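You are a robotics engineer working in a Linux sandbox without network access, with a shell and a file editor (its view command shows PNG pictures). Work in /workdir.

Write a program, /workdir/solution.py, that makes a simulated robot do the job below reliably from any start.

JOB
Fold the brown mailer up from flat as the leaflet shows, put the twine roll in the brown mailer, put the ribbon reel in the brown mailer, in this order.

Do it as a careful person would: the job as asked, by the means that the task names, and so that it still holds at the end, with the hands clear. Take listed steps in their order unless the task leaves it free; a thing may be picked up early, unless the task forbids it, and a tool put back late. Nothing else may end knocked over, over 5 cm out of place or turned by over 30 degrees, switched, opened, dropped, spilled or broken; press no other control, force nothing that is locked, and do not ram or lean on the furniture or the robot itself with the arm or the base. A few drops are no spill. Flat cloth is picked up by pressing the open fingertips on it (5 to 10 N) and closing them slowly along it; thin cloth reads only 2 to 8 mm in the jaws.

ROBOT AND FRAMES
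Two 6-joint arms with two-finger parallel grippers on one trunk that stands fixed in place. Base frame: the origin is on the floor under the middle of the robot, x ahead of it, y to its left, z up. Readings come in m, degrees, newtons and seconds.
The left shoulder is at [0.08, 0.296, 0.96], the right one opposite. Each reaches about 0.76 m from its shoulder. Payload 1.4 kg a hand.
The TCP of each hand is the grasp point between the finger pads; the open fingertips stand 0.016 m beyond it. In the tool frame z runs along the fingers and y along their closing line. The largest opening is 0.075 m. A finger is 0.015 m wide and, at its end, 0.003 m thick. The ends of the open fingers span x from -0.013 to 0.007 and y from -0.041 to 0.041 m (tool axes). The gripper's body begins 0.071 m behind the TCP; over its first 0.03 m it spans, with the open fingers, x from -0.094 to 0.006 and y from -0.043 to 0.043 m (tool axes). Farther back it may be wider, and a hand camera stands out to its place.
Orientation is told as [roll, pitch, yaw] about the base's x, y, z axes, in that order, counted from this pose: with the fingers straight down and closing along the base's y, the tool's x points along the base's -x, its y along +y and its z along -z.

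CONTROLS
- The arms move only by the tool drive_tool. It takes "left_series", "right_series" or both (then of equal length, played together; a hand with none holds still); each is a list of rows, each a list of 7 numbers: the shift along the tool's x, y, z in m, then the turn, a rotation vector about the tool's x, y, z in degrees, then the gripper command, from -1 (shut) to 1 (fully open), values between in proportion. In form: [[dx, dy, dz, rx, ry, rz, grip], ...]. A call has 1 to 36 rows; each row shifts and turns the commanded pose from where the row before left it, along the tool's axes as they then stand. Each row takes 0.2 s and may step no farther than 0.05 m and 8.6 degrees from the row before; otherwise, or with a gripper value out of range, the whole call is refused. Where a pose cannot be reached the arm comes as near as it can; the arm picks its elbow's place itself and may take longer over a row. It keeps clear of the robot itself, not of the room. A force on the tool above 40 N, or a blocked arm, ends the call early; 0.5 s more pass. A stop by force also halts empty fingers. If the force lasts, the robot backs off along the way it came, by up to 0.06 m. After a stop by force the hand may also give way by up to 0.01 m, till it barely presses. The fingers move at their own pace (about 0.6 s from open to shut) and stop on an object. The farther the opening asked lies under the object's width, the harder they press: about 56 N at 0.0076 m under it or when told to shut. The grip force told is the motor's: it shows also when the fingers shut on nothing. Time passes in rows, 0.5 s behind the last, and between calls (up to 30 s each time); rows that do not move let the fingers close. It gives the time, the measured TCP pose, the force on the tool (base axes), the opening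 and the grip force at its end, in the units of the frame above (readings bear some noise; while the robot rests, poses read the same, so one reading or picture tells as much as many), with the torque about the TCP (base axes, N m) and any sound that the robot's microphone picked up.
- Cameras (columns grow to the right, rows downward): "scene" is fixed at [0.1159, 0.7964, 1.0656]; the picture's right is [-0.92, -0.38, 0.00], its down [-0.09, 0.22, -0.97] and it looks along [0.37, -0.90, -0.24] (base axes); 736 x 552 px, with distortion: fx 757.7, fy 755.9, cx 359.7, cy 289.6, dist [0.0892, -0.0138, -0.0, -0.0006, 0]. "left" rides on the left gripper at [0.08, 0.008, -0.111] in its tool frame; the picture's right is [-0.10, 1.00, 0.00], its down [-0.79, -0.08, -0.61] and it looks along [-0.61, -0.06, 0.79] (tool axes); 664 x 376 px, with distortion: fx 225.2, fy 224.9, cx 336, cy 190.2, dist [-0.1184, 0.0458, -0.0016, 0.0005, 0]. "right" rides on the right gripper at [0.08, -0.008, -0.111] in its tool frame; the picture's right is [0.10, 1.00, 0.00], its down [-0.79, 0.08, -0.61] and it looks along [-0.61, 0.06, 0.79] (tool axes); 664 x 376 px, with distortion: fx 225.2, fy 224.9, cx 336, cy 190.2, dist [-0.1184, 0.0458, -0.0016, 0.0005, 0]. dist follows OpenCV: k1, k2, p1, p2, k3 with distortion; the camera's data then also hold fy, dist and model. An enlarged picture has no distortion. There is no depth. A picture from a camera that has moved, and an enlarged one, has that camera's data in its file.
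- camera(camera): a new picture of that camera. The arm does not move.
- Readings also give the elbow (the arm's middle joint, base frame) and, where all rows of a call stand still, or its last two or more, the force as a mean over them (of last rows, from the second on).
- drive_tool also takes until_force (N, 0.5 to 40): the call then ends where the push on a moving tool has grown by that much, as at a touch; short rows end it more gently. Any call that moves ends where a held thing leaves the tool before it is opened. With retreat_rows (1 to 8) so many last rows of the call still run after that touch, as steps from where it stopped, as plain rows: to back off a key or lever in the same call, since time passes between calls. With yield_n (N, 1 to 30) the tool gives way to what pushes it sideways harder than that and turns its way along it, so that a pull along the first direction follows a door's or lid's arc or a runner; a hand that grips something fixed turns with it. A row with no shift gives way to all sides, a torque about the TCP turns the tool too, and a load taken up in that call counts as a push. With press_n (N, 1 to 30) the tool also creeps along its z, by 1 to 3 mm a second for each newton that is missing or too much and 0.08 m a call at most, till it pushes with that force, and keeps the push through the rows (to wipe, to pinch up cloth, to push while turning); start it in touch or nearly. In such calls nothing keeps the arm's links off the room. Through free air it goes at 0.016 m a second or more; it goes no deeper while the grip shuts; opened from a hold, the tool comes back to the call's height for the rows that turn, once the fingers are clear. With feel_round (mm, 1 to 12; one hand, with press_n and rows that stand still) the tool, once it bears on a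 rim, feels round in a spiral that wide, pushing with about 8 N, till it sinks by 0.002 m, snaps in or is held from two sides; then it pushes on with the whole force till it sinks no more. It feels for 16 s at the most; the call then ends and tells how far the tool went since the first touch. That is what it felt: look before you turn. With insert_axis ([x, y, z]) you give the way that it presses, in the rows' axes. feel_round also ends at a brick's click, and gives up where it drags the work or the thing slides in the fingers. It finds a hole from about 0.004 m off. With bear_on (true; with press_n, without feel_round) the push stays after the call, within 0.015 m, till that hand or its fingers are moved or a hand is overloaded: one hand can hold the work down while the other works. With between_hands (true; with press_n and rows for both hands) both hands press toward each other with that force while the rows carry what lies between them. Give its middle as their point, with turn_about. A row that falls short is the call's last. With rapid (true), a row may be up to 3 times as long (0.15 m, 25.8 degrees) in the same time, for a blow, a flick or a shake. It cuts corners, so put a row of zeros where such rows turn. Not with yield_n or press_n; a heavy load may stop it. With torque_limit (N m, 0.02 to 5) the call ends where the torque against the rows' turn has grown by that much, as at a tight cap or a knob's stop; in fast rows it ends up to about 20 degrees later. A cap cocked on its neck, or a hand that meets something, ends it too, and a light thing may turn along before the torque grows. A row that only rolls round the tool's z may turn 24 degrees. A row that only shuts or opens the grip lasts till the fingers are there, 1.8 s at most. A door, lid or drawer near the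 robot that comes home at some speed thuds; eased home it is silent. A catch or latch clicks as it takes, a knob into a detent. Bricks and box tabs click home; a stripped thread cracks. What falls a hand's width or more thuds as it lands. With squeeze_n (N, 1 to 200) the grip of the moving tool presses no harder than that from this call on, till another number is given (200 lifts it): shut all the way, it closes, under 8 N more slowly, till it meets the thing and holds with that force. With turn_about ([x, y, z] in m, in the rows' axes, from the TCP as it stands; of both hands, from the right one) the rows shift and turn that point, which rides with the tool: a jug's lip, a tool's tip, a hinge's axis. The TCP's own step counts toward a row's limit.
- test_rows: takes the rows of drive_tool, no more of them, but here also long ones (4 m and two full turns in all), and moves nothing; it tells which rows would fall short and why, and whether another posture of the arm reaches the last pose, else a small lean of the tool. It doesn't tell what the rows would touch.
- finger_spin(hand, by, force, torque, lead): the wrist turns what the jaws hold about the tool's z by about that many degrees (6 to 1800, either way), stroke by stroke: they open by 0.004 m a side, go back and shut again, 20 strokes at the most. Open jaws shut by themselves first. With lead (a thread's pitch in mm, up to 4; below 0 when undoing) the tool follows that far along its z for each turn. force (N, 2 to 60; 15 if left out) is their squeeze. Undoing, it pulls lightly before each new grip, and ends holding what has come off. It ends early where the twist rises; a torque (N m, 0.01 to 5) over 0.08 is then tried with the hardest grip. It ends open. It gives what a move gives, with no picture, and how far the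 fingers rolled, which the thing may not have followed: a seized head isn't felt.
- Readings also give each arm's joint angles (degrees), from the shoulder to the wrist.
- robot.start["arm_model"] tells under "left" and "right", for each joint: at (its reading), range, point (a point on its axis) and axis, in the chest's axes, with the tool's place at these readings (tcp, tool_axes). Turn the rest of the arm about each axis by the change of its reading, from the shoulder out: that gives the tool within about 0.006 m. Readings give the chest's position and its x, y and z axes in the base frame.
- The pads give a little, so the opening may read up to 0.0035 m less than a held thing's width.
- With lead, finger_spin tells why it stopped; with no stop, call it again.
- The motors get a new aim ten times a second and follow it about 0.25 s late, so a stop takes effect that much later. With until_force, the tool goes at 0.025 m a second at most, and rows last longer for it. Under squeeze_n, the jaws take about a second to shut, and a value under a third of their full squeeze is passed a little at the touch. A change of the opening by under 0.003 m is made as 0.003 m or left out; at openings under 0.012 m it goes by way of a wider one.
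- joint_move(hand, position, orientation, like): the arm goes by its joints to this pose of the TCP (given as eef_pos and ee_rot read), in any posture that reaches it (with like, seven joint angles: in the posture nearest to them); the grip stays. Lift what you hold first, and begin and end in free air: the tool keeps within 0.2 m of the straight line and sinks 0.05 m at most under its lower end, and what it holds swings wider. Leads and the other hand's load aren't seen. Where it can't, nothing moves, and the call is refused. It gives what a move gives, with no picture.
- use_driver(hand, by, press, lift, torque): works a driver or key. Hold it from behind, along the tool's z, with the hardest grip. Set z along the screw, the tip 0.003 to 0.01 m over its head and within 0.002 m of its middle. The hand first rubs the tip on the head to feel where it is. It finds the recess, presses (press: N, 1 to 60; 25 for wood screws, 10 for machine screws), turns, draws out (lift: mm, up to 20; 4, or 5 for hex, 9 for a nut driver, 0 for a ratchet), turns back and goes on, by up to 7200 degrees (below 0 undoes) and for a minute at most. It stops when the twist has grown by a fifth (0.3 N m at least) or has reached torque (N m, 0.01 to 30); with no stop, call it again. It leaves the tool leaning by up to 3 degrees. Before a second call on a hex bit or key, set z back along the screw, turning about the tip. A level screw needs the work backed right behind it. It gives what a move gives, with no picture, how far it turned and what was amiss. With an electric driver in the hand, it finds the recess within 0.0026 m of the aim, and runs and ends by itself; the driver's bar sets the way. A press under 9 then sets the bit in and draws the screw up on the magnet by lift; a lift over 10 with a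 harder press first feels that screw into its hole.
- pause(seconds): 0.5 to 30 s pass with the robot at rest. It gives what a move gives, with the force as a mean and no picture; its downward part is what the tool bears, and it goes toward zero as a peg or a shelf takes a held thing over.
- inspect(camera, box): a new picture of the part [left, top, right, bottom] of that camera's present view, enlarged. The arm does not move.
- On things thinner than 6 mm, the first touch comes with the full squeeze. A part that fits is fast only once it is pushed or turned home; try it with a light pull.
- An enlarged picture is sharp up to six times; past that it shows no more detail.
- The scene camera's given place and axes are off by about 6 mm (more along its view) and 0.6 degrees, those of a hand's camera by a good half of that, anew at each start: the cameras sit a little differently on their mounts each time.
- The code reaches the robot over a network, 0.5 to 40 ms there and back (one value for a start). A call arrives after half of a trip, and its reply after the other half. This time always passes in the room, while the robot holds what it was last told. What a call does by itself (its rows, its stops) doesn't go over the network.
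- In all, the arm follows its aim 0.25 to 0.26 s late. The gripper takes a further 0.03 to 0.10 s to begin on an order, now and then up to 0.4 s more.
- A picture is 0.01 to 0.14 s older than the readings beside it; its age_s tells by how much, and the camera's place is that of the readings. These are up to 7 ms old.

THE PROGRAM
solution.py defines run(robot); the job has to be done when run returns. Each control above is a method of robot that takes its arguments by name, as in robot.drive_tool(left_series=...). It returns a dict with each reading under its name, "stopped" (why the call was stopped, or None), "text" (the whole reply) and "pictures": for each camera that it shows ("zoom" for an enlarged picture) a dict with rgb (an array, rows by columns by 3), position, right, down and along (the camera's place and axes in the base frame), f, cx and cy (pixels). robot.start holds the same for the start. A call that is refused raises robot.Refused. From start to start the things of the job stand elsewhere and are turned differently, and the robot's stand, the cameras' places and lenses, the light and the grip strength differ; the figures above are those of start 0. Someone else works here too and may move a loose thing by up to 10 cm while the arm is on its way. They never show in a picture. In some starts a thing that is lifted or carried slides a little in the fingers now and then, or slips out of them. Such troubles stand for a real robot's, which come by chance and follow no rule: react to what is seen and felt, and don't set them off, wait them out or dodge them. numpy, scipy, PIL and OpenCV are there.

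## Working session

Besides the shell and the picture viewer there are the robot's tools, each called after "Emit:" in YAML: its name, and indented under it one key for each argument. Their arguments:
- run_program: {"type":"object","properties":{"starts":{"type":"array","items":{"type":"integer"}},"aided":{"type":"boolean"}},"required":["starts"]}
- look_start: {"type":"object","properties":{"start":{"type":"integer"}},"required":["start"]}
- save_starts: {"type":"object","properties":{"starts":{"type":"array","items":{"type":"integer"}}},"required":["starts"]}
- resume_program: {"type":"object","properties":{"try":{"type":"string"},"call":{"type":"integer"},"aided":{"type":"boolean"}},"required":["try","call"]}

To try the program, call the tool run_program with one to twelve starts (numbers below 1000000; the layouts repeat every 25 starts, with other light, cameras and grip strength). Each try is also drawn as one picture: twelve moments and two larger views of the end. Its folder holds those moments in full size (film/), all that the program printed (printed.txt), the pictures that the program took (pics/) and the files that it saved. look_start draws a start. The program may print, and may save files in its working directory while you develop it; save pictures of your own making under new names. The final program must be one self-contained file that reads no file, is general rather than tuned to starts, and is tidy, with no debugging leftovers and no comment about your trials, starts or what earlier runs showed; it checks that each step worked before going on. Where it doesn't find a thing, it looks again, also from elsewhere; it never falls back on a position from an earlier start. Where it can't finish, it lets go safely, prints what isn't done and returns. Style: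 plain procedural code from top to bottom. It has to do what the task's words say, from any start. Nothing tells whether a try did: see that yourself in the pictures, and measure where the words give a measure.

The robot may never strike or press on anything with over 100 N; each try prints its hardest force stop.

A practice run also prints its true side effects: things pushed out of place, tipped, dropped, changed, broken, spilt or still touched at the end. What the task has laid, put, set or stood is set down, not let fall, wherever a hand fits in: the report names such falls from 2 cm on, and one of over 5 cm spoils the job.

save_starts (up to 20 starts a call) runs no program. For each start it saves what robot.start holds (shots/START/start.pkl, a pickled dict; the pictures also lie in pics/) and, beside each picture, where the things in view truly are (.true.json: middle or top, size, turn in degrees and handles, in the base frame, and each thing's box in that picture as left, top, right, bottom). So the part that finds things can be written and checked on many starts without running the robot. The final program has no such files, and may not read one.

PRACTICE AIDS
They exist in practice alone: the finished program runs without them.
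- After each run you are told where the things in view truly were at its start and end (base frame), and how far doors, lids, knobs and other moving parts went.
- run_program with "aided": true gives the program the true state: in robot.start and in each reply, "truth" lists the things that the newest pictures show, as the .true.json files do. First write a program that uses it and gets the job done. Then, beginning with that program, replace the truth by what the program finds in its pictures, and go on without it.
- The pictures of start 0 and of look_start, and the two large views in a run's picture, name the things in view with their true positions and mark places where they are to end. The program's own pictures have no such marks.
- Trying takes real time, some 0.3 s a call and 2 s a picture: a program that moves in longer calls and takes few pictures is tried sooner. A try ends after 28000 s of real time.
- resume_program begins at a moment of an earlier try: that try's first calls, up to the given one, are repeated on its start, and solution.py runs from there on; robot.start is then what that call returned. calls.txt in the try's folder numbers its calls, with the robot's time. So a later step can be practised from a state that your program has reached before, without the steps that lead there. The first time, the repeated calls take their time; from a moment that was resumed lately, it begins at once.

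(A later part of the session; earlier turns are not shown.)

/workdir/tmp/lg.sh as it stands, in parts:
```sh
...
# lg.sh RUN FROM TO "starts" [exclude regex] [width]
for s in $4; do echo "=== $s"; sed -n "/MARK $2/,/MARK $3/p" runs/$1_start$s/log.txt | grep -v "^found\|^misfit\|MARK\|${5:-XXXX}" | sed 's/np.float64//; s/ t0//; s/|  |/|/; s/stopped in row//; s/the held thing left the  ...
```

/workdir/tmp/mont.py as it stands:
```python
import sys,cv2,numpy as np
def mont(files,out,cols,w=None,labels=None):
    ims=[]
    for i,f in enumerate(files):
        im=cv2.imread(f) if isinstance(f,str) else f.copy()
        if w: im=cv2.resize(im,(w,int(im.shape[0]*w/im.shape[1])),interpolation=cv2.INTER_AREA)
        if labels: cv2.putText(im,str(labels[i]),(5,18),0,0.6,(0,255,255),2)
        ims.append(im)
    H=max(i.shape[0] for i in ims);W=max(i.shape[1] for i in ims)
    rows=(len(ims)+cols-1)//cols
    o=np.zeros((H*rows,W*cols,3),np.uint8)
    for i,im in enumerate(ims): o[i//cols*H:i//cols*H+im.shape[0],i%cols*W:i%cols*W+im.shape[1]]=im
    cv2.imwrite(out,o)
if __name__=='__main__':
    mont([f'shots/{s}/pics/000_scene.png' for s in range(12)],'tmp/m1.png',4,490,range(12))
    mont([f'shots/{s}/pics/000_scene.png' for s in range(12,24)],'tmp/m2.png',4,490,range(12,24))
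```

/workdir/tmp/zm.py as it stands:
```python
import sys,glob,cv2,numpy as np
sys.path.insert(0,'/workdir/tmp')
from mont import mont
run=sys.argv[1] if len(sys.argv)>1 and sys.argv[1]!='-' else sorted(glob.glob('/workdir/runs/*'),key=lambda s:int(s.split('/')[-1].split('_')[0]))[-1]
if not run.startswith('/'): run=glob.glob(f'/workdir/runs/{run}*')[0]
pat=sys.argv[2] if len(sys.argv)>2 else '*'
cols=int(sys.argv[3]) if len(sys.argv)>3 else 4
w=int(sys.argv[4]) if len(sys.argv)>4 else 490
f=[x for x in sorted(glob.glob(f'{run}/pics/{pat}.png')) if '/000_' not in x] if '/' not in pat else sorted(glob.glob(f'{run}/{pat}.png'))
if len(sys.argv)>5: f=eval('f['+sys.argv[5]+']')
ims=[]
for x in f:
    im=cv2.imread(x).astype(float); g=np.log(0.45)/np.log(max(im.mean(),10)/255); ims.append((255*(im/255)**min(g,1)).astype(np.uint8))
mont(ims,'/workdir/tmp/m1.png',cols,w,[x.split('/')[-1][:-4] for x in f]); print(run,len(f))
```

```bash
cd /workdir; for s in 21 1 5 6 23 14 10; do echo "== $s"; sed -n '/MARK clamped/,$p' runs/056_start$s/log.txt | grep -A7 "(-2, 34)" | grep -v "^--\|(-2, 34)" | sed 's/np.float64//; s/ t0//; s/stopped in row//; s/the held thing left the tool.*/HELD/; s/M\[[^|]* y[-0-9]*//; s/  */ /g; s/| |/|/' | cut -c1-70 | head -16 | paste -sd';' | cut -c1-900; done
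```

```text
== 21
 (-2, 24) w24 [-0. 24.] | ri76 | ; (-2, 14) w24 [-0. 7.] | rt80 ri84 | ;CUT 2 (right hand): HELD;CUT 11 (left hand): the arm was blocked; the commanded pose []; (-2, 14) w17 [ 3. 10.] | lbe91 rt74 ri98 | t3 ; down 4 w9.2 | lbe89 rt71 ri109 | r:[-12,4,8] f[-4,-2,2]; down 10 w8.7 | r:[-13,3,7] f[1,2,6]; (-2, 24) w26 [-2. 51.] | lfe84 lbe85 ro81 | t1 ;CUT 3 (right hand): HELD;CUT 11 (left hand): the arm was blocked; the commanded pose []; (-2, 14) w24 [-0. 19.] | lfe81 lbe83 lo1 rfe89 ro89 rt66 ri99 | t3 ; (-2, 14) w20 [-4. 7.] | rt69 ri106 | t1 ; down 4 w9.5 | ri111 | t1 r:[-11,5,10] f[-3,-2,2]; down 10 w9.2 | t1 r:[-13,4,9] f[1,1,7]
== 1
 (-2, 24) w26 [-1. 21.] | rfe91 rt85 ri71 | ; (-2, 14) w26 [-3. 6.] | rfe89 ro89 ri79 | ; (-2, 14) w16 [-1. 6.] | rt72 ri100 | ; down 4 w8.9 | rt70 ri110 | r:[-10,4,9] f[2,3,0]; down 10 w8.9 | r:[-11,4,7] f[1,3,6]; down 18 w8.6 | r:[-14,4,4] f[0,2,12];closed 0 | rfe88 rbe87 ro52 rt48 ri64 | ; (-2, 24) w27 [-2. 17.] | F84 ro89 rt71 ri96 | t1 ; (-2, 14) w27 [-4. 6.] | rt73 ri98 | ; (-2, 14) w18 [1. 7.] | ri100 | t1 ; down 4 w9.3 | ro90 rt70 ri110 | r:[-11,7,8] f[0,1,4]; down 10 w8.7 | r:[-12,7,7] f[1,3,7]; down 18 w8.7 | lfe89 | r:[-15,7,4] f[0,2,13];closed 0 | lbe95 ri108 | 
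== 5
 (-2, 24) w25 [ 1. 25.] | ri71 | ; (-2, 14) w25 [-3. 5.] | ri84 | ; (-2, 14) w18 [-0. 6.] | rt76 ri94 | ; down 4 w9.0 | rt70 ri110 | r:[-17,4,8] f[2,3,0]; down 10 w9.0 | r:[-18,5,7] f[1,0,5]; down 18 w8.7 | r:[-21,5,4] f[0,2,12];closed 0 | rfe88 rbe84 ro52 rt52 ri64 | ; (-2, 24) w26 [-1. 23.] | rbe89 rt71 ri86 | ; (-2, 14) w26 [-1. 8.] | ri91 | ; (-2, 14) w18 [-1. 8.] | rfe90 ro90 rt73 ri98 | ; down 4 w8.5 | rt70 ri111 | r:[-16,4,9] f[8,6,0]; down 10 w8.8 | r:[-17,4,7] f[1,3,5]; down 18 w8.7 | r:[-20,4,5] f[1,3,11];closed 0 | rfe87 rbe84 ro52 rt52 ri64 | 
== 6
 (-2, 24) w26 [-0. 24.] | rfe89 ri75 | ; (-2, 14) w26 [-4. 6.] | rt79 ri87 | ; (-2, 14) w19 [0. 7.] | ri91 | ; down 4 w15.6 | rt73 ri100 | r:[-14,8,9] f[0,2,2]; down 10 w8.8 | rt70 ri110 | r:[-15,6,8] f[2,2,7]; down 18 w8.6 | r:[-18,6,5] f[0,2,13];closed 0 | rbe85 ro52 rt55 ri60 | ;CUT 4 (right hand): HELD;CUT 12 (left hand): the arm was blocked; the commanded pose []; (-2, 24) w25 [-3. 13.] | F81 lo2 rfe89 rbe89 ro89 rt53 ri108 | t3 ; (-2, 14) w25 [-4. 7.] | lbe88 | t1 ; (-2, 14) w17 [-2. 8.] | rt56 ri115 | t1 ; down 4 w8.8 | ro90 rt59 ri120 | r:[-15,3,10] f[1,2,2]; down 10 w8.8 | r:[-16,4,7] f[0,1,8]
== 23
 (-2, 24) w25 [-1. 26.] | rfe94 rt87 ri65 | ; (-2, 14) w25 [-3. 7.] | rfe89 ro89 rt89 ri74 | ; (-2, 14) w18 [-2. 8.] | rt77 ri92 | ; down 4 w8.7 | rt69 ri111 | r:[-8,3,9] f[2,2,2]; down 10 w8.7 | r:[-9,3,9] f[1,1,6]; down 18 w8.7 | r:[-11,1,8] f[0,1,16];closed 0 | rfe88 rbe87 ro52 rt48 ri64 | ; (-2, 24) w23 [-1. 21.] | rt68 ri93 | ; (-2, 14) w26 [-2. 8.] | ri96 | ; (-2, 14) w17 [-1. 7.] | ro89 ri103 | ; down 4 w8.7 | rt70 ri110 | r:[-9,4,8] f[2,2,0]; down 10 w8.7 | r:[-10,3,8] f[1,3,6]; down 18 w8.7 | r:[-12,2,7] f[2,2,14];closed 0 | rbe88 ro52 rt48 ri65 | 
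== 14
 (-2, 24) w26 [ 0. 25.] | rfe91 ri64 | ; (-2, 14) w23 [-0. 6.] | rfe89 ro89 ri80 | ;CUT 2 (right hand): HELD;CUT 12 (left hand): the arm was blocked; the commanded pose []; (-2, 14) w18 [5. 9.] | lbe92 rt77 ri93 | t3 ; down 4 w9.2 | lbe90 rt70 ri110 | r:[-9,7,9] f[2,2,1]; down 10 w8.7 | r:[-10,6,8] f[3,6,6]; (-2, 24) w27 [-5. 17.] | rw-2 ro89 rt76 ri94 | ; (-2, 14) w24 [-0. 8.] | ; (-2, 14) w18 [3. 8.] | F86 lbe94 ri95 | ; down 4 w9.5 | lfe93 rt72 ri108 | r:[-6,8,10] f[3,4,-1]; down 10 w9.0 | r:[-6,6,9] f[2,4,5]; down 18 w9.0 | r:[-9,6,7] f[1,3,14];closed 0 | lfe92 lbe92 rt74 ri105 | ; (-2, 24) w26 [-3. 18.] | lfe89 lo89 li59 | ; (-2, 14) w24 [-1. 17.] | li61 | 
== 10
 (-2, 24) w27 [ 0. 30.] | rfe93 ro6 rt114 | ; (-2, 14) w24 [ 6. 20.] | rfe97 rbe94 rt129 | ; (-2, 14) w19 [ 6. 20.] | rfe93 rbe92 ro0 | ; down 4 w16.1 | r:[11,16,24] f[2,3,3]; down 10 w13.1 | rt131 | r:[9,17,22] f[-1,2,9]; down 18 w3.1 | rw-1 ri37 | r:[6,22,19] f[3,5,14];closed 0 | rfe86 rbe89 ro8 rt77 ri19 | ; (-2, 24) w26 [ 2. 41.] | lfe89 lbe90 lo2 rt71 ri71 | t1 ; (-2, 14) w25 [ 2. 13.] | F85 ro90 rt94 ri66 | ; (-2, 14) w20 [ 1. 13.] | F82 rfe90 rt78 ri89 | ; down 4 w18.1 | ri92 | r:[1,10,16] f[1,0,2]; down 10 w10.7 | rt72 ri109 | r:[0,7,13] f[0,2,8]; down 18 w10.0 | r:[-3,7,12] f[3,2,14];closed 1 | lfe92 lbe92 rt80 ri99 | ; (-2, 24) w24 [-0. 24.] | li54 | ; (-2, 14) w26 [-2. 10.] | lfe90 li61 | 
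```

```bash
cd /workdir && for s in 0 19 10; do echo "== $s"; sed -n '/MARK ears/,/^closed/p' runs/056_start$s/log.txt | head -34 | sed 's/np.float64//; s/ t0//; s/stopped in row//; s/the held thing left the tool.*/HELD/; s/  */ /g; s/| |/|/' | cut -c1-100 | grep -v MARK; done
```

```text
== 0
 SEE27 left [462, 11] -95 d[-2,0,0] y-0.5 235 1.01 F84 tuck15 B64/61 lid-5 ri17 li18
 around | M[2,0,-1] y0 l:[28,86,37] f[-3,1,1]
 on ear w2.2 | lbe90 | l:[30,85,38] f[0,-1,1]
 swung | B85 | l:[16,86,26] f[-3,1,7]
clamp w2.2 | l:[10,82,18] f[-4,2,19]
unpin | M[2,0,0] y0 
 SEE28 right [459, 7] -95 d[3,-2,-3] y-0.4 231 0.99 F84 tuck20 B91/86 lid-9 ri17 li18
 (-101, (3.9000000000000004)) w37 [-103. 8.] | B87 | M[-3,2,0] y0 
 (-96, 24) w37 [-99. 26.] | ro6 rt3 ri20 | M[-3,3,0] y0 
 (-76, 32) w31 [-80. 30.] | ro9 rt6 ri27 | M[-3,2,0] y-1 
 deep w23.0 d-2.6 x4.0 | lbe91 ro25 rt3 ri18 | M[-5,1,0] y-2 
 deep w14.3 d-0.0 x4.0 | ro28 | 
 deep w14.3 d1.3 x5.6 | M[-6,1,0] y-2 
 clamped w2.8 d3.0 | ro25 rt9 ri8 | M[-5,0,0] y-3 r:[1,-45,24] f[0,0,1]
 roll 22 48 w2.8 | ro23 rt12 | M[-6,1,0] y-2 r:[2,-48,21] f[-4,2,3]
 roll 10 45 w2.8 | ro12 rt24 ri11 | M[-5,0,-1] y-3 r:[1,-52,9] f[0,2,3]
 roll 6 32 w3.1 | ro4 rt41 ri14 | r:[-1,-53,3] f[3,3,2]
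 roll 5 18 w3.1 | B88 ro0 rt57 ri16 | r:[-2,-52,0] f[1,1,6]
 roll 4 4 w3.1 | rt69 | r:[-2,-51,1] f[3,1,3]
 roll 3 -8 w4.2 | lfe91 lo2 rt71 ri18 | M[-4,4,1] y0 t1 r:[10,-52,6] f[-1,-8,7]
 roll 3 -18 w5.6 | lo4 rt66 ri25 | M[-15,11,5] y2 t4 r:[20,-41,17] f[-2,-13,13]
 lifted w3.6 | B90 lfe98 lbe95 lo7 ro4 rt64 ri21 | M[-18,6,10] y-2 t7 r:[8,-35,34] f[1,-2,-5]
top | lfe95 lo1 rt36 ri17 | M[-19,6,0] y-2 r:[8,-50,103] f[6,2,-2]
 SEE29 right [464, 23] -97 d[4,-2,-1] y0.0 202 0.92 F84/81 tuck16 B91 lid-11/0 ri9/17 li18 ro6 rt46/
 SEE30 right [464, 24] -97 d[2,-3,-2] y0.2 213 0.91 F84/81 tuck18 B91 lid-9/0 ri10/17 li18 ro6 rt45/
 (-62, (5.0)) w75 [-64. 10.] | lfe91 lbe90 ro-0 rt17 ri8 | M[-1,10,0] y4 
 (-50, (5.0)) w75 [-52. 9.] | B91 rt20 | 
 (-44, 17) w75 [-43. 20.] | ro3 rt26 ri12 | 
 (-36, 28) w75 [-33. 38.] | 
 (-22, 37) w75 [-14. 52.] | 
 (-2, 39) w75 [ 3. 49.] | 
 (-2, 38) w54 [-0. 42.] | 
== 19
 SEE25 left [435, 14] -94 d[-2,1,-1] y0.1 229 0.98 F86/81 tuck28 B65 lid-2 ri17 li18
 around | M[2,-1,-1] y-0 l:[31,85,37] f[2,-2,1]
 on ear w2.0 | l:[31,85,35] f[-1,0,1]
 swung | B87 | M[2,0,-1] y-0 l:[17,86,24] f[-2,0,6]
clamp w2.0 | l:[12,85,18] f[-1,0,17]
unpin | M[2,0,0] y-0 
 SEE26 right [433, 10] -93 d[1,-2,-2] y0.3 234 0.96 F85/81 tuck35 B88 lid-3 ri17 li18
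 (-101, (4.344166571947727)) w36 [-101. 7.] | M[-1,2,0] y-0 
 (-96, 24) w36 [-96. 24.] | ro6 rt3 ri20 | 
 (-76, 32) w30 [-78. 31.] | ro10 rt5 ri26 | M[-2,1,0] y-1 
 deep w24.0 d-2.7 x4.0 | ro23 rt3 ri18 | M[-3,-1,0] y-1 
 deep w16.0 d0.4 x4.0 | B89 ro25 | 
 deep w16.0 d0.8 x5.3 | M[-3,-1,0] y-2 
 clamped w2.4 d3.5 | ro23 rt11 ri8 | M[-4,-1,0] y-2 r:[0,-46,21] f[0,-1,1]
 roll 22 48 w2.8 | ro21 ri10 | r:[1,-49,19] f[1,2,0]
 roll 10 45 w3.2 | ro8 rt24 ri15 | M[-4,-2,-1] y-2 r:[-1,-53,6] f[0,3,4]
 roll 6 32 w3.2 | ro2 rt41 ri17 | r:[-1,-53,1] f[5,3,0]
 roll 5 18 w3.2 | ro-0 rt55 | r:[-2,-51,0] f[1,1,3]
 roll 4 4 w3.2 | rt68 ri19 | r:[-2,-51,1] f[-1,-1,5]
 roll 3 -8 w4.4 | rt70 | M[-4,3,1] y1 t1 r:[9,-50,5] f[-1,-8,7]
 roll 3 -18 w6.0 | lbe92 lo4 ro1 rt64 ri26 | M[-17,10,4] y2 t3 r:[18,-37,14] f[-4,-16,13]
 lifted w3.6 | B90 lfe97 lbe96 lo6 ro3 ri23 | M[-20,5,8] y-2 t6 r:[8,-33,30] f[2,-2,-5]
top | lfe95 lbe95 lo1 rt36 ri17 | M[-20,4,-1] y-2 r:[5,-50,99] f[4,1,-3]
 SEE27 right [438, 27] -95 d[3,0,-1] y0.5 221 0.97 F84/81 tuck35 B90 lid-2/1 ri9/17 li18 ro6 rt46/36
 SEE28 right [437, 28] -95 d[2,-1,-1] y0.7 229 0.97 F85/81 tuck34 B90 lid-1 ri9/17 li18 ro6 rt45/36
 (-62, (5.0)) w75 [-62. 9.] | lfe91 lbe92 ro-0 rt16 ri8 | M[-2,7,-1] y3 
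 (-50, (5.0)) w75 [-51. 8.] | rt18 | 
 (-44, 17) w75 [-42. 18.] | ro2 rt24 ri11 | 
 (-36, 28) w75 [-32. 33.] | ro4 rt27 | 
 (-22, 37) w75 [-14. 50.] | 
 (-2, 39) w75 [ 4. 47.] | 
 (-2, 38) w54 [ 1. 40.] | 
== 10
 SEE26 left [434, 16] -93 d[-1,0,-1] y0.0 231 0.99 F85/81 tuck20 B65/62 lid-6 ri17 li13
 around | l:[29,85,35] f[-2,0,0]
 on ear w2.1 | lbe90 | l:[31,85,35] f[-1,0,1]
 swung | B86 | l:[17,85,24] f[-1,0,5]
clamp w2.1 | l:[13,86,19] f[-2,2,18]
unpin | 
 SEE27 right [434, 13] -93 d[2,0,-1] y0.0 229 0.98 F83 tuck19 B88 lid-1 ri18 li13
 (-101, (4.704942114518455)) w36 [-100. 7.] | B87 | M[-2,0,0] y-0 
 (-96, 24) w36 [-96. 23.] | ro5 rt3 ri22 | 
 (-76, 32) w30 [-78. 30.] | ro10 rt6 ri27 | M[-2,0,0] y-1 
 deep w24.8 d-0.8 x4.0 | ro22 rt3 ri19 | M[-4,-1,0] y-1 
 deep w16.4 d1.4 x4.0 | lbe91 ro25 | M[-4,-1,0] y-2 
 deep w13.6 d1.9 x4.5 | M[-5,-1,0] y-2 
 clamped w3.2 d3.7 | rt10 ri8 | r:[1,-44,24] f[-1,0,0]
 roll 22 48 w3.3 | ro23 rt13 | r:[2,-47,21] f[3,2,-1]
 roll 10 45 w3.9 | ro9 rt30 ri9 | M[-5,-1,-1] y-2 r:[2,-52,8] f[0,2,5]
 roll 6 32 w3.9 | ro2 rt50 | M[-5,-2,-1] y-2 r:[1,-51,3] f[0,1,1]
 roll 5 18 w3.5 | ro-0 rt68 ri6 | r:[0,-51,2] f[-3,1,4]
 roll 4 4 w3.1 | rt78 ri8 | r:[1,-50,2] f[-2,-1,7]
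 roll 3 -8 w4.3 | rt72 ri16 | M[-4,2,1] y-0 t1 r:[8,-50,7] f[3,-8,7]
 roll 3 -18 w5.9 | B89 lo4 ro2 rt66 ri24 | M[-16,9,4] y1 t3 r:[18,-37,15] f[-7,-17,15]
 lifted w3.6 | lfe96 lbe96 lo6 rt69 ri19 | M[-20,4,9] y-2 t6 r:[9,-34,31] f[1,-3,-5]
top | lfe95 lo1 rw1 rt40 ri16 | M[-19,3,-1] y-2 r:[7,-49,99] f[-1,-1,-4]
 SEE28 right [437, 12] -95 d[20,1,0] y-0.1 150 0.62 F82 tuck22 B89 lid1 ri17 li13 ro12 rt53/40
 (-62, (5.0)) w75 [-62. 6.] | ro8 | M[-20,-1,-1] y0 
 (-50, (5.0)) w75 [-49. 7.] | 
 (-44, 17) w75 [-41. 17.] | 
 (-36, 28) w75 [-38. 26.] | ro16 rt48 | 
 (-22, 37) w75 [-20. 46.] | ro23 rt74 ri28 | 
 (-2, 39) w75 [ 1. 48.] | ro19 rt95 ri34 | 
 (-2, 38) w57 [ 2. 44.] | ro11 rt101 | 
 (-2, 37) w43 [ 0. 38.] | ro5 rt106 | 
```

```bash
cd /workdir && for s in 2 18 23; do echo "== $s"; sed -n '/MARK front/,/MARK back/p' runs/056_start$s/log.txt | sed -n '/^hold/,$p' | sed 's/np.float64//; s/ t0//; s/stopped in row//; s/the held thing left the tool.*/HELD/; s/  */ /g; s/| |/|/' | cut -c1-100 | grep -v MARK; done; for s in 0 19 21 1 5 6 10 14; do echo "$s: $(grep -h 'swing [0-9]' runs/056_start$s/log.txt | cut -d'|' -f2 | paste -sd'/' | sed 's/  */ /g')"; done;  tail -22 runs/056_start4/log.txt | cut -c1-130
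```

```text
== 2
hold | F78 | M[4,-2,-1] y0 r:[1,58,0] f[0,1,20]
 under | l:[1,-189,6] f[-8,-4,-4]
 swing 23 158 | B11 lid10 tuck36 | l:[-2,-153,57] f[-3,-4,-1]
 swing 45 142 | B18 lid36 tuck28 | l:[-3,-109,95] f[-10,-6,-2]
 swing 65 140 | lid61 | l:[0,-65,124] f[0,-2,-1]
 swing 85 140 | lid81 | l:[1,-18,138] f[1,-2,0]
 swing 100 135 | B15 lid95 | l:[0,19,136] f[3,-3,1]
 swing 96 95 | B6 lid109 tuck36 | l:[-2,16,112] f[-6,3,3]
 swing 96 50 | B0 lid132 tuck27 | l:[-4,18,76] f[3,1,5]
 over | F76 B6 lid141 tuck5 lw-6 rw-6 | l:[-7,37,60] f[2,-6,12]
raised | B3 lid86 tuck13 lw-1 rw-1 | l:[0,-69,57] f[0,2,-3]
unpin | M[4,-1,-1] y0 
 SEE12 right [390, -92] -5 d[-2,-2,0] y0.0 168 0.79 F76 tuck27/13 B59/3 lid-8/85
hold | F74 | M[2,2,-1] y-0 r:[1,58,-1] f[0,1,21]
 under | l:[0,-190,4] f[-1,-1,-2]
 swing 23 158 | l:[-2,-148,59] f[-4,-1,-1]
 swing 45 142 | l:[2,-103,99] f[0,-1,-2]
 swing 65 140 | l:[2,-63,126] f[0,0,-3]
 swing 85 140 | B6 lid97 | l:[2,-15,141] f[1,-1,-1]
 swing 100 135 | lid100 | l:[2,22,136] f[4,-3,-1]
 swing 96 95 | B-0 lid86 tuck34 | l:[1,23,126] f[0,1,6]
 swing 96 50 | lid70 tuck110 | l:[2,19,86] f[8,-1,10]
 over | lid30 | l:[6,30,11] f[2,0,1]
raised | lid19 tuck47 | l:[-1,-67,58] f[-6,2,-4]
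unpin | B3 lid42 | 
 SEE13 right [391, -91] -5 d[-1,-1,-1] y-0.1 176 0.81 F74 tuck27 B86/3 lid-9
== 18
hold | F77 | M[-4,-3,-1] y-0 l:[-1,59,0] f[2,1,20]
 under | r:[-2,-190,4] f[2,-1,-1]
 swing 23 158 | B11 lid10 tuck35 | r:[1,-154,55] f[6,-7,-5]
 swing 45 142 | B16 lid38 tuck30 | r:[3,-109,96] f[2,-4,0]
 swing 65 140 | lid63 | r:[-1,-64,126] f[1,-2,0]
 swing 85 140 | B15 lid83 | r:[-2,-18,135] f[2,-2,-3]
 swing 100 135 | B14 lid97 | r:[-2,19,135] f[-2,-1,1]
 swing 96 95 | B5 lid110 tuck37 | r:[0,14,110] f[-1,0,3]
 swing 96 50 | B0 lid133 tuck28 | r:[2,18,74] f[0,2,5]
 over | F72 B5 lid142 tuck13 lw-7 rw-7 | r:[3,36,59] f[-4,-8,14]
raised | B2 lid86 tuck18 lw-1 rw-1 | r:[-2,-70,55] f[1,1,-3]
unpin | M[-6,-2,-1] y-0 
 SEE12 left [412, 22] 178 d[0,-5,-1] y0.1 162 0.76 F76/72 tuck28/18 B70/2 lid-13/85
== 23
hold | F78 | M[4,-4,-1] y-0 r:[1,60,0] f[4,2,20]
 under | l:[2,-191,3] f[-2,-2,-1]
 swing 23 158 | B12 lid11 tuck24 | l:[0,-153,56] f[-1,-3,-2]
 swing 45 142 | B34 lid14 tuck18 | l:[-3,-109,98] f[3,-2,2]
 swing 65 140 | B55 | l:[-4,-65,131] f[-8,-4,-1]
 swing 85 140 | B76 lid11 | l:[-5,-15,147] f[3,-2,0]
 swing 100 135 | B92 lid10 | l:[-1,21,139] f[1,-2,0]
 swing 96 95 | lid6 | l:[0,8,99] f[-1,0,4]
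 swing 96 50 | B94 lid3 | l:[2,6,56] f[2,-2,2]
 over | B126 lid-9 | l:[2,32,37] f[1,-5,10]
raised | B73 lid-1 | l:[1,-70,56] f[-3,1,-4]
unpin | 
 SEE9 right [392, -20] 5 d[-1,-2,0] y0.8 223 0.98 F76 tuck16 B71 lid0
0:  B10 lid12 tuck24 / B33 tuck16 / B55 / B76 / B92 lid10 / lid6 / B93 lid2 
19:  B11 lid10 tuck33 / B29 lid21 tuck25 / B36 lid40 / B54 lid44 / B69 / B74 lid41 / B88 lid37 
21:  B11 lid10 tuck31 / B33 lid15 tuck24 / B54 / B74 / B90 lid12 / lid9 / B94 lid5 
1:  B12 lid10 tuck29 / B33 lid14 tuck23 / B55 / B77 lid12 / B93 lid10 / lid6 / B94 lid2 
5:  B11 lid10 tuck26 / B33 lid13 tuck20 / B54 / B76 lid11 / B92 lid10 / lid6 / lid2 
6:  B10 lid10 tuck26 / B32 lid14 tuck18 / B53 / B74 / B89 lid12 / B91 lid8 / lid4 
10:  B11 lid11 tuck26 / B33 lid14 tuck18 / B55 / B77 lid11 / B92 lid10 / lid6 / B97 lid2 
14:  B11 lid10 tuck32 / B33 lid14 tuck25 / B55 / B77 lid12 / B93 lid10 / lid6 / B97 lid3 
sight twine roll 0.96 [726.89 303.2 ] true[735, 297, 19] tilt0
  !! reach left [-0. 81. -0. 68. 90. -0.] [0.69 0.3  0.88]
CUT None ['n: row 7 (row 7: the arm is stretched; short by 0.008 m and 0.0 degrees)']
REFUSED it found no way there; nothing moved
CUT None ['n: row 1 (row 1: the arm is stretched; short by 0.033 m and 0.0 degrees)']
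sight twine roll 0.88 [748.08 304.46] true[735, 297, 19] tilt0
  !! reach left [-0. 85. -8. 68. 90. -0.] [0.71 0.3  0.88]
CUT None ['n: row 1 (row 1: the arm is stretched; short by 0.017 m and 2.0 degrees)']
REFUSED it found no way there; nothing moved
CUT None ['n: row 1 (row 1: the arm is stretched; short by 0.029 m and 0.0 degrees)']
sight twine roll 0.91 [744.57 304.42] true[735, 297, 19] tilt0
  !! reach left [ -0.  94. -10.  58.  90.  -0.] [0.73 0.3  0.82]
CUT None ['n: row 1 (row 1: the arm is stretched; short by 0.02 m and 0.0 degrees)']
sight twine roll 0.99 [727.27 304.32] true[735, 297, 19] tilt0
  !! reach left [-0. 81. -1. 68. 90. -0.] [0.69 0.3  0.88]
CUT None ['n: row 6 (row 6: the arm is stretched; short by 0.006 m and 0.0 degrees)']
REFUSED it found no way there; nothing moved
CUT None ['n: row 1 (row 1: the arm is stretched; short by 0.027 m and 4.0 degrees)']
sight twine roll 0.92 [742.7  303.24] true[735, 297, 19] tilt0
  !! reach left [ -0.  94. -10.  59.  90.  -0.] [0.73 0.3  0.82]
CUT None ['n: row 1 (row 1: the arm is stretched; short by 0.017 m and 0.0 degrees)']
Stopped, because the twine roll could not be picked up. Not done: fold the mailer, put the twine roll in the mailer, put the ribbo
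```

```bash
cd /workdir && head -22 runs/056_start4/log.txt | cut -c1-170; python3 tmp/zm.py 056_start4 'film/*' 4 400
```

```text
misfit [1.4 1.6 1.7 1.7] 24
found twine roll [0.41 0.6  0.67 0.63 0.82] [633.4  261.44] true[645, 262, 19] tilt0
found ribbon reel [1.   0.98 0.33 1.  ] [ 542.87 -229.99] true[550, -228, 10] tilt0
edges [ 0.35  0.74 -0.34  0.42] [0.48 0.05 0.74] -79 [0.46 0.02 0.74] [0.46 0.02 0.74]
== MARK ready call 108 t 130.1
aside twine roll [0.63 0.26] [0.65 0.3 ] [0.057, 0.068, 0.076]
sight twine roll 0.99 [638.99 266.44] true[645, 262, 19] tilt0
gripped twine roll w0.0 true[735, 297, 19] tilt0 |  |   l:[0,0,24] f[-1,0,-1]
sight twine roll 0.93 [726.54 301.09] true[735, 297, 19] tilt0
  !! reach left [-0. 81. -0. 68. 90. -0.] [0.69 0.3  0.88]
CUT None ['n: row 8 (row 8: the arm is stretched; short by 0.004 m and 0.0 degrees)']
REFUSED it found no way there; nothing moved
CUT None ['n: row 1 (row 1: the arm is stretched; short by 0.026 m and 4.0 degrees)']
sight twine roll 0.84 [748.63 304.16] true[735, 297, 19] tilt0
  !! reach left [-0. 85. -8. 68. 90. -0.] [0.71 0.3  0.88]
CUT None ['n: row 1 (row 1: the arm is stretched; short by 0.01 m and 1.0 degrees)']
REFUSED it found no way there; nothing moved
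CUT None ['n: row 1 (row 1: the arm is stretched; short by 0.028 m and 2.0 degrees)']
sight twine roll 0.87 [748.17 303.88] true[735, 297, 19] tilt0
  !! reach left [ -0.  94. -10.  58.  90.  -0.] [0.73 0.3  0.82]
CUT None ['n: row 1 (row 1: the arm is stretched; short by 0.029 m and 1.0 degrees)']
sight twine roll 0.96 [726.89 303.2 ] true[735, 297, 19] tilt0
/workdir/runs/056_start4 12
```

View /workdir/tmp/m1.png

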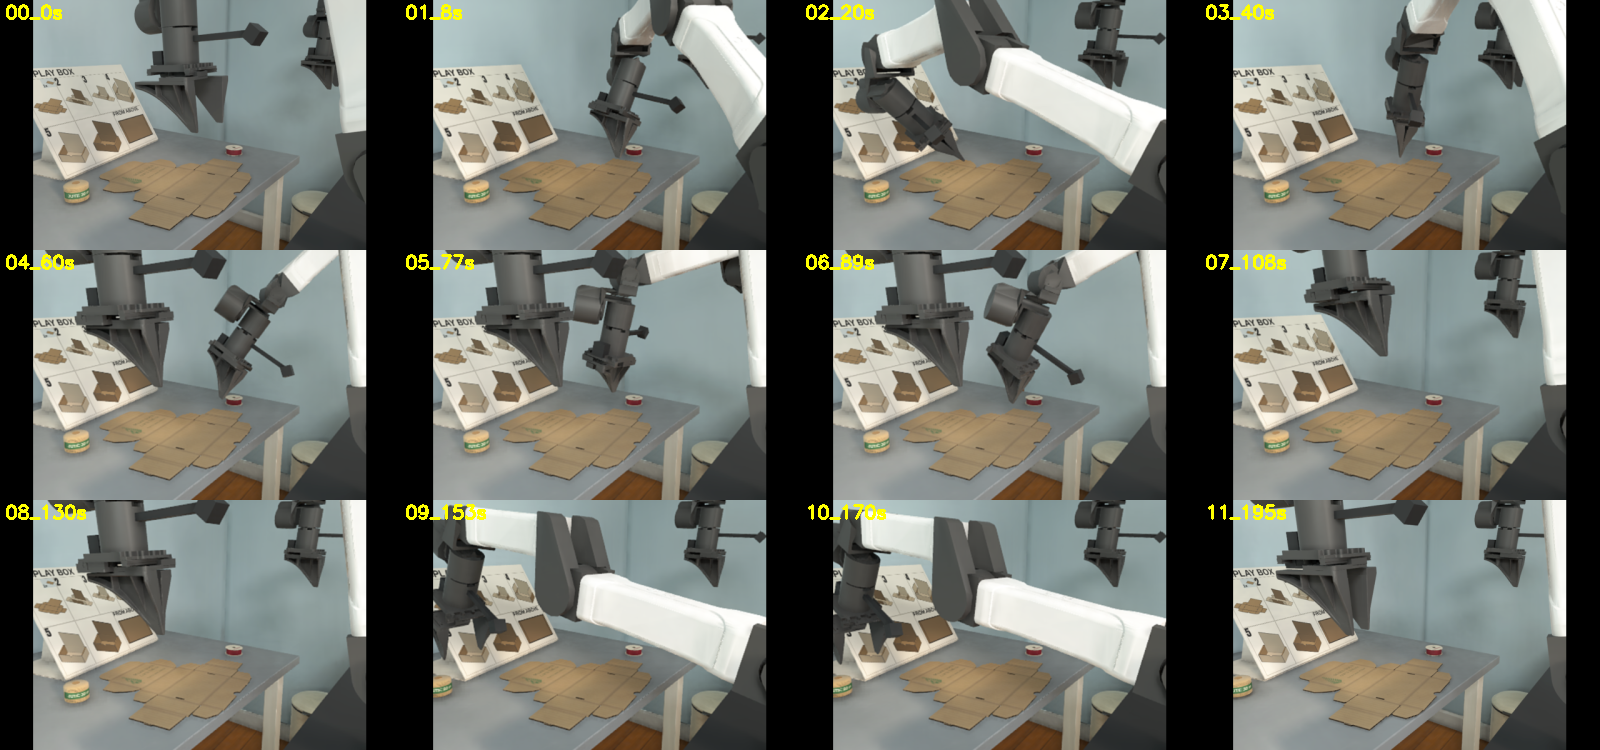

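```bash
cd /workdir && sed -n '/MARK ready/,/MARK room/p' runs/054_start4/log.txt | cut -c1-120; echo; for d in runs/056_*; do echo "$d $(grep -h '^gripped' $d/log.txt | awk '{printf "%s:%s ", $2,$4}') | $(sed -n '/MARK room/,/MARK station/p' $d/log.txt | grep 'slid \|lifted\|SEE' | sed 's/ t0//; s/^ *SEE[0-9]* [a-z]* \(\[[^]]*\] [-0-9]*\).*/S\1/; s/f\[.*//; s/|//g; s/  */ /g' | paste -sd' ' | cut -c1-250)"; done
```

```text
== MARK ready call 108 t 135.1
ajar front (np.float64(9.674703235691327), 'left', (-60, 12, 0))
aside twine roll [0.63 0.26] [0.65 0.3 ] [0.057, 0.068, 0.076]
sight twine roll 0.99 [639.27 266.65] true[645, 262, 19] tilt0
gripped twine roll w0.0 true[575, 269, 19] tilt0 |  |   l:[0,0,25] f[-4,0,0]
sight twine roll 0.81 [573.42 271.6 ] true[575, 269, 19] tilt0
sight twine roll 0.99 [567.62 272.48] true[575, 269, 19] tilt0
gripped twine roll w49.0 true[575, 268, 19] tilt0 |  |   l:[0,-1,25] f[1,0,1]
sight twine roll 0.98 [647.19 293.18] true[653, 288, 19] tilt0
== MARK room call 136 t 179.7

runs/056_start0 ribbon:w52.9 twine:w49.0  | S[496, 161] 172  slid M[23,142,-1] y5 l:[3,-6,0]   lifted M[-1,-49,0] y-1  S[451, 22] 177 S[455, 24] 177  slid M[4,41,-1] y2 l:[0,-8,0]   lifted M[0,-8,0] y-0  S[446, -19] 179
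runs/056_start1 ribbon:w52.6 twine:w48.5  | S[441, -12] -105  slid M[28,-21,-1] y-61 l:[10,-9,1]   lifted M[-10,4,0] y16  S[412, -33] -166 S[412, -36] -166  slid M[7,-20,-1] y-10 l:[0,10,0]   lifted M[-1,5,0] y3  S[398, -19] -175
runs/056_start10 twine:w48.8 ribbon:w52.7 twine:w48.8 ribbon:w52.7  | S[398, 13] -77  slid M[-6,0,-1] y48 l:[-4,-2,-1]   lifted M[-10,1,0] y-33  S[395, 19] -29 S[396, 20] -29  slid M[8,-1,-1] y21 l:[-1,-1,-1]   lifted M[-3,0,0] y-8  S[400, 16] -8 S[402, 17] -8  slid M[1,-1,-1] y2 l:[1,-2,-1]   lifted M[-1,1,0] y-4  S[4
runs/056_start14 ribbon:w52.5 twine:w49.1  | S[443, 96] -106  slid M[107,40,-1] y-60 l:[-3,1,2]   lifted M[-9,-4,0] y14  S[450, -19] -166 S[449, -20] -166  slid M[0,0,-1] y-7 l:[-2,1,0]   lifted M[-2,0,0] y5  S[446, -22] -173 S[448, -24] -173  slid M[-2,-4,-1] y-2 l:[-3,3,0]   lifted M[-2,1,0] 
runs/056_start18 ribbon:w0.0 ribbon:w52.7  | S[488, 186] 157  slid M[8,158,0] y15 l:[1,3,2]   lifted M[-11,-33,0] y-6  S[419, 43] 172 S[419, 45] 172  slid M[2,31,-1] y5 l:[1,-4,0]   lifted M[-2,-6,0] y-1  S[411, 15] 177
runs/056_start19 ribbon:w52.8 twine:w48.8  | S[375, 115] 49  slid M[-51,-78,-1] y-38 l:[-2,2,1]   lifted M[2,11,0] y10  S[401, 25] 11 S[399, 25] 11  slid M[1,-6,-1] y-5 l:[-9,5,1]   lifted M[3,-3,0] y4  S[400, 21] 6
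runs/056_start2 twine:w49.3 ribbon:w52.6  | S[472, -106] -19  slid M[-77,-12,-1] y13 l:[3,2,2]   lifted M[11,-3,0] y-2  S[393, -92] -7 S[395, -94] -7  slid M[-2,5,-1] y1 l:[7,0,1]   lifted M[3,-1,0] y-2  S[392, -90] -5
runs/056_start21 ribbon:w52.6 ribbon:w52.4 twine:w49.0  | S[524, -148] 113  slid M[73,14,0] y26 l:[88,2,8]   lifted M[-55,26,0] y-10  S[481, -88] 140 S[481, -91] 140  slid M[102,-17,-1] y32 l:[-7,5,1]   lifted M[-19,0,0] y-9  S[413, -14] 172 S[413, -15] 172  slid M[5,4,-1] y3 l:[6,1,0]   lifted M[-5,-4,0] y
runs/056_start23 twine:w49.0 ribbon:w52.8  | S[433, -104] 15  slid M[-16,92,-1] y-10 l:[-9,9,-1]   lifted M[6,-10,0] y1  S[391, -20] 5
runs/056_start4 twine:w0.0  | 
runs/056_start5 twine:w48.7 ribbon:w52.8  | S[366, -93] -138  slid M[-58,-35,-1] y-32 l:[2,10,-1]   lifted M[8,14,0] y8  S[384, -27] -170 S[385, -29] -171  slid M[-4,-6,-1] y-4 l:[-5,5,-1]   lifted M[0,5,0] y3  S[387, -21] -174
runs/056_start6 twine:w48.6 ribbon:w52.8  | S[418, -152] -55  slid M[-45,60,-1] y47 l:[-9,9,1]   lifted M[-7,4,0] y-14  S[444, -76] -9 S[436, -78] -9  slid M[6,-10,-1] y6 l:[2,0,0]   lifted M[-1,5,0] y-1  S[440, -92] -3
```

```bash
cd /workdir && for d in runs/056_*; do printf "$d"; grep '^ajar\|^  top [0-9]\|^cracked\|MARK' $d/log.txt | sed 's/np.float64//' | awk '/^ajar/{printf " %s ", $2} /MARK turned/{printf " inner "} /^  top/{printf "[%d>%d %s", $2,$3,($5=="|"?"":$5)} /^cracked/{printf " %s]", ($4=="|"?"":$4)}'; echo; done; grep -h "^grasp\|^dragged" runs/056_start{0,1,5,21}/log.txt | cut -c1-100; grep -c CUT runs/056_*/log.txt | paste -sd' '
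```

```text
runs/056_start0 front [63>40 F3 ][62>36 F12 ][58>47 F45 F18] tuck [69>43  ][65>49 tuck11 ][65>40 tuck14 ] inner [58>52 rt6 rt1][58>50 rt4 rt0][58>52 lt9 lt1][57>50 lt3 lt-0]
runs/056_start1 front [65>53 F14 ][60>47 F47 F21] tuck [65>54 tuck15 ][61>45 tuck47 tuck22] inner [60>52 rt8 rt1][57>50 rt4 B66][64>52 lt10 lt1][63>49 lt3 lt-0]
runs/056_start10 front [65>55 F34 F13][61>48 F44 F20] tuck [65>35 tuck16 ] inner [63>51 rt5 rt0][66>53 rt6 rt0][65>56 lt14 lt1][66>51 lt11 lt-0]
runs/056_start14 front [63>53 F34 F13][60>49 F48 F20] tuck [65>54 tuck16 ][64>42 tuck44 tuck25] inner [61>51 rt6 rt0][55>51 rt5 rt1][63>52 lt8 lt0][61>49 lt5 lt-0]
runs/056_start18 front [63>53 F13 ][61>48 F45 F19] tuck [67>46 tuck16 ][64>49 tuck57 tuck26] inner [59>51 rt5 rt0][60>47 ri45 ri17][64>53 lt14 lt1][59>46 li44 li17]
runs/056_start19 front [63>38 F12 ][60>48 F42 F18] tuck [65>52 tuck15 ][62>42 tuck46 tuck24] inner [61>50 B69 rt0][55>50 rt5 rt1][62>48 lt4 lt-0][63>49 lt1 li18]
runs/056_start2 front [65>54 F14 ][62>47 F46 F21] tuck [66>57 tuck43 tuck16][62>45 tuck54 tuck26] inner [65>52 rt6 rt0][63>53 rt7 rt-0][64>52 lt11 lt1][62>52 lt10 lid49]
runs/056_start21 front [63>43 F8 ][59>49 F43 F17] tuck [66>50 tuck13 ][60>43 tuck45 tuck24] inner [61>52 rt7 rt1][58>50 rt4 rt0][61>52 lt5 lt0][60>50 lt4 lt0]
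runs/056_start23 front [66>57 F27 F14][63>54 F50 F22] tuck [64>49 tuck16 ] inner [65>58 rt13 rt1][66>58 rt10 rt1][61>52 B66 lt0][63>46 li43 li16]
runs/056_start4
runs/056_start5 front [63>36 F13 ][60>48 F44 F20] tuck [61>37 tuck7 ][60>49 tuck44 tuck18] inner [61>52 rt8 rt1][55>49 rt3 rt0][65>55 lt14 lt1][60>47 li40 li15]
runs/056_start6 front [66>56 F13 ][64>54 F49 F21] tuck [66>33 tuck17 ] inner [63>56 rt14 rt1][64>55 rt10 rt0][64>56 lt13 lt1][63>54 lt11 lt0][62>50 lt2 lt0]
grasp left (-30, 12, 1) 6
dragged 2.5 | B69 | M[1,8,-1] y1 t0  l:[-34,5,29] f[1,4,1]
grasp left (30, 0, 0) 8
dragged 2.2 |  | M[-2,0,0] y0 t0  l:[32,0,30] f[-2,-2,0]
grasp left (-60, 0, 1) 7
dragged 2.5 | B67 | M[2,2,0] y-1 t0  l:[-61,0,26] f[0,2,1]
grasp left (30, 0, 0) 8
dragged 2.5 |  | M[1,4,0] y-1 t0  l:[30,2,28] f[-3,-3,0]
grasp left (-30, 0, 1) 6
dragged 2.4 | F89 B65 | M[-3,6,0] y-0 t0  l:[-29,3,28] f[-1,3,2]
grasp left (-30, 0, 0) 8
dragged 2.4 |  | M[-2,3,0] y-0 t0  l:[-31,1,28] f[-2,-1,1]
grasp left (-30, 0, 1) 6
dragged 2.5 | B69 | M[-5,10,0] y-0 t0  l:[-31,7,27] f[0,3,2]
grasp left (-30, 0, 0) 8
dragged 2.5 |  | M[-1,5,0] y-0 t0  l:[-31,4,27] f[-3,-2,0]
runs/056_start0/log.txt:0 runs/056_start1/log.txt:2 runs/056_start10/log.txt:0 runs/056_start14/log.txt:2 runs/056_start18/log.txt:0 runs/056_start19/log.txt:0 runs/056_start2/log.txt:0 runs/056_start21/log.txt:8 runs/056_start23/log.txt:0 runs/056_start4/log.txt:13 runs/056_start5/log.txt:0 runs/056_start6/log.txt:3
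```

```bash
cd /workdir && grep -h "on top\|seat\|^closed" runs/056_start1{0,4}/log.txt | cut -c1-130; sed -n '/MARK room/,/MARK station/p' runs/056_start21/log.txt | head -12 | cut -c1-170; sed -n '/MARK ready/,/MARK room/p' runs/056_start21/log.txt | cut -c1-120; sed -n '/MARK left/,$p' runs/056_start10/log.txt | cut -c1-130
```

```text
closed 0 | rfe86 rbe89 ro8 rt77 ri19 | M[-19,-2,-1] y-1 t0 
closed 1 | lfe92 lbe92 rt80 ri99 | M[-8,11,-1] y5 t0 
  on top |  | M[-2,0,-1] y-0 t0  r:[-10,20,53] f[0,-1,5]
  seat 8 | rt83 ri96 |   r:[-10,18,51] f[-3,-1,8]
  seat 16 | rt95 ri84 | M[-3,-1,-1] y-0 t0  r:[-11,17,46] f[1,0,16]
seated |  |  
closed 0 | lfe89 lbe87 lo52 lt55 li64 |  
closed 0 | li104 |  
  on top | lt80 li99 | M[1,-2,-1] y-1 t0  l:[9,18,51] f[1,0,3]
  seat 8 |  |   l:[9,17,49] f[1,0,8] heard: click
  seat 16 | lt95 li84 |   l:[11,17,45] f[0,2,15]
seated |  |  
closed 0 | ri109 | M[-4,0,0] y0 t0 
closed 0 | lfe92 lbe92 rt74 ri105 | M[-4,-4,0] y-2 t0 
  on top | rt81 ri98 | M[-3,-1,-1] y0 t0  r:[-11,19,51] f[-1,-2,6] heard: click
  seat 8 | rt83 ri96 |   r:[-11,18,49] f[-1,0,8]
  seat 16 | rt95 ri84 |   r:[-14,15,44] f[0,1,15]
seated |  |  
closed 0 | lbe88 lo52 lt55 li62 |  
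closed 0 | lbe88 lo52 lt54 li65 |  
== MARK room call 118 t 147.6
slide 8 [(array([ 57., -61.]), array([ 0.57, -0.28, -0.77])), (array([-57.,  91.]), array([ 0.,  0., -1.]))]
  SEE1 right [524, -148] 113 d[0,1,-1] y0.3 192 1.0 
CUT stopped in row 9 (left hand): the arm was blocked (hand on something o []
  pressed |  | M[0,-1,0] y-1 t0  l:[7,-6,12] f[3,-2,-1]
   |  |   r:[-1,0,3] f[2,0,0]
CUT stopped in row 14 (left hand): the arm was blocked (hand on something  []
CUT stopped in row 21 (left hand): the arm was blocked (hand on something  ["n: row 20 (row 20: the arm would meet the robot's body; short by 0.01 m and 0.0 degrees)"]
  slid |  | M[73,14,0] y26 t0  l:[88,2,8] f[0,-1,0]
   |  |   r:[-5,-34,5] f[2,1,1]
  lifted |  | M[-55,26,0] y-10 t0 
  SEE2 right [481, -88] 140 d[1,1,0] y0.2 152 1.01 
== MARK ready call 103 t 123.7
aside ribbon reel [ 0.34 -0.36] [ 0.48 -0.36] [0.057, 0.0, 0.012]
sight ribbon reel 1.0 [ 343.09 -357.04] true[344, -354, 10] tilt0
gripped ribbon reel w52.6 true[344, -355, 10] tilt0 |  |   r:[1,0,12] f[1,0,2]
sight ribbon reel 1.0 [ 480.67 -361.21] true[480, -359, 10] tilt0
== MARK room call 118 t 147.6
== MARK left call 660 t 1071.0
  SEE38 left [454, 30] -91 d[1,1,-1] y1.0 276 0.99 F87/89 tuck14 B91 lid-4 ri95/85 li95/84 ro92 rt86/94 lo90 lt85/95
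sight twine roll 1.0 [586.88 284.72] true[588, 283, 19] tilt0
gripped twine roll w48.8 true[588, 282, 19] tilt0 |  |   l:[4,-2,28] f[0,0,1]
over box w48.8 true[446, 67, 89] tilt0 |  |   l:[-4,37,98] f[1,0,0]
set down w48.8 true[459, 65, 22] tilt0 |  |   l:[9,36,31] f[-2,1,2]
put true[459, 65, 22] tilt0 |  |  
== MARK twine call 681 t 1101.9
  SEE40 right [453, 30] -91 d[1,0,-1] y1.0 238 1.0 F83/89 tuck15 B93 lid-6/-3 ri95/85 li95/84 ro91 rt85/94 lo92 lt86/95
sight ribbon reel 1.0 [ 588.62 -186.96] true[586, -186, 10] tilt0
gripped ribbon reel w52.7 true[586, -185, 10] tilt0 |  |   r:[2,1,11] f[1,0,2]
over box w52.7 true[440, 4, 82] tilt0 |  |   r:[-11,-26,84] f[-6,-7,0]
set down w52.7 true[446, 7, 14] tilt0 |  |   r:[-4,-24,15] f[-1,0,0]
put true[446, 9, 13] tilt0 |  | M[-3,1,-1] y-1 t0 
== MARK ribbo call 704 t 1134.0
The mailer is folded, with the twine roll and the ribbon reel in it.
```

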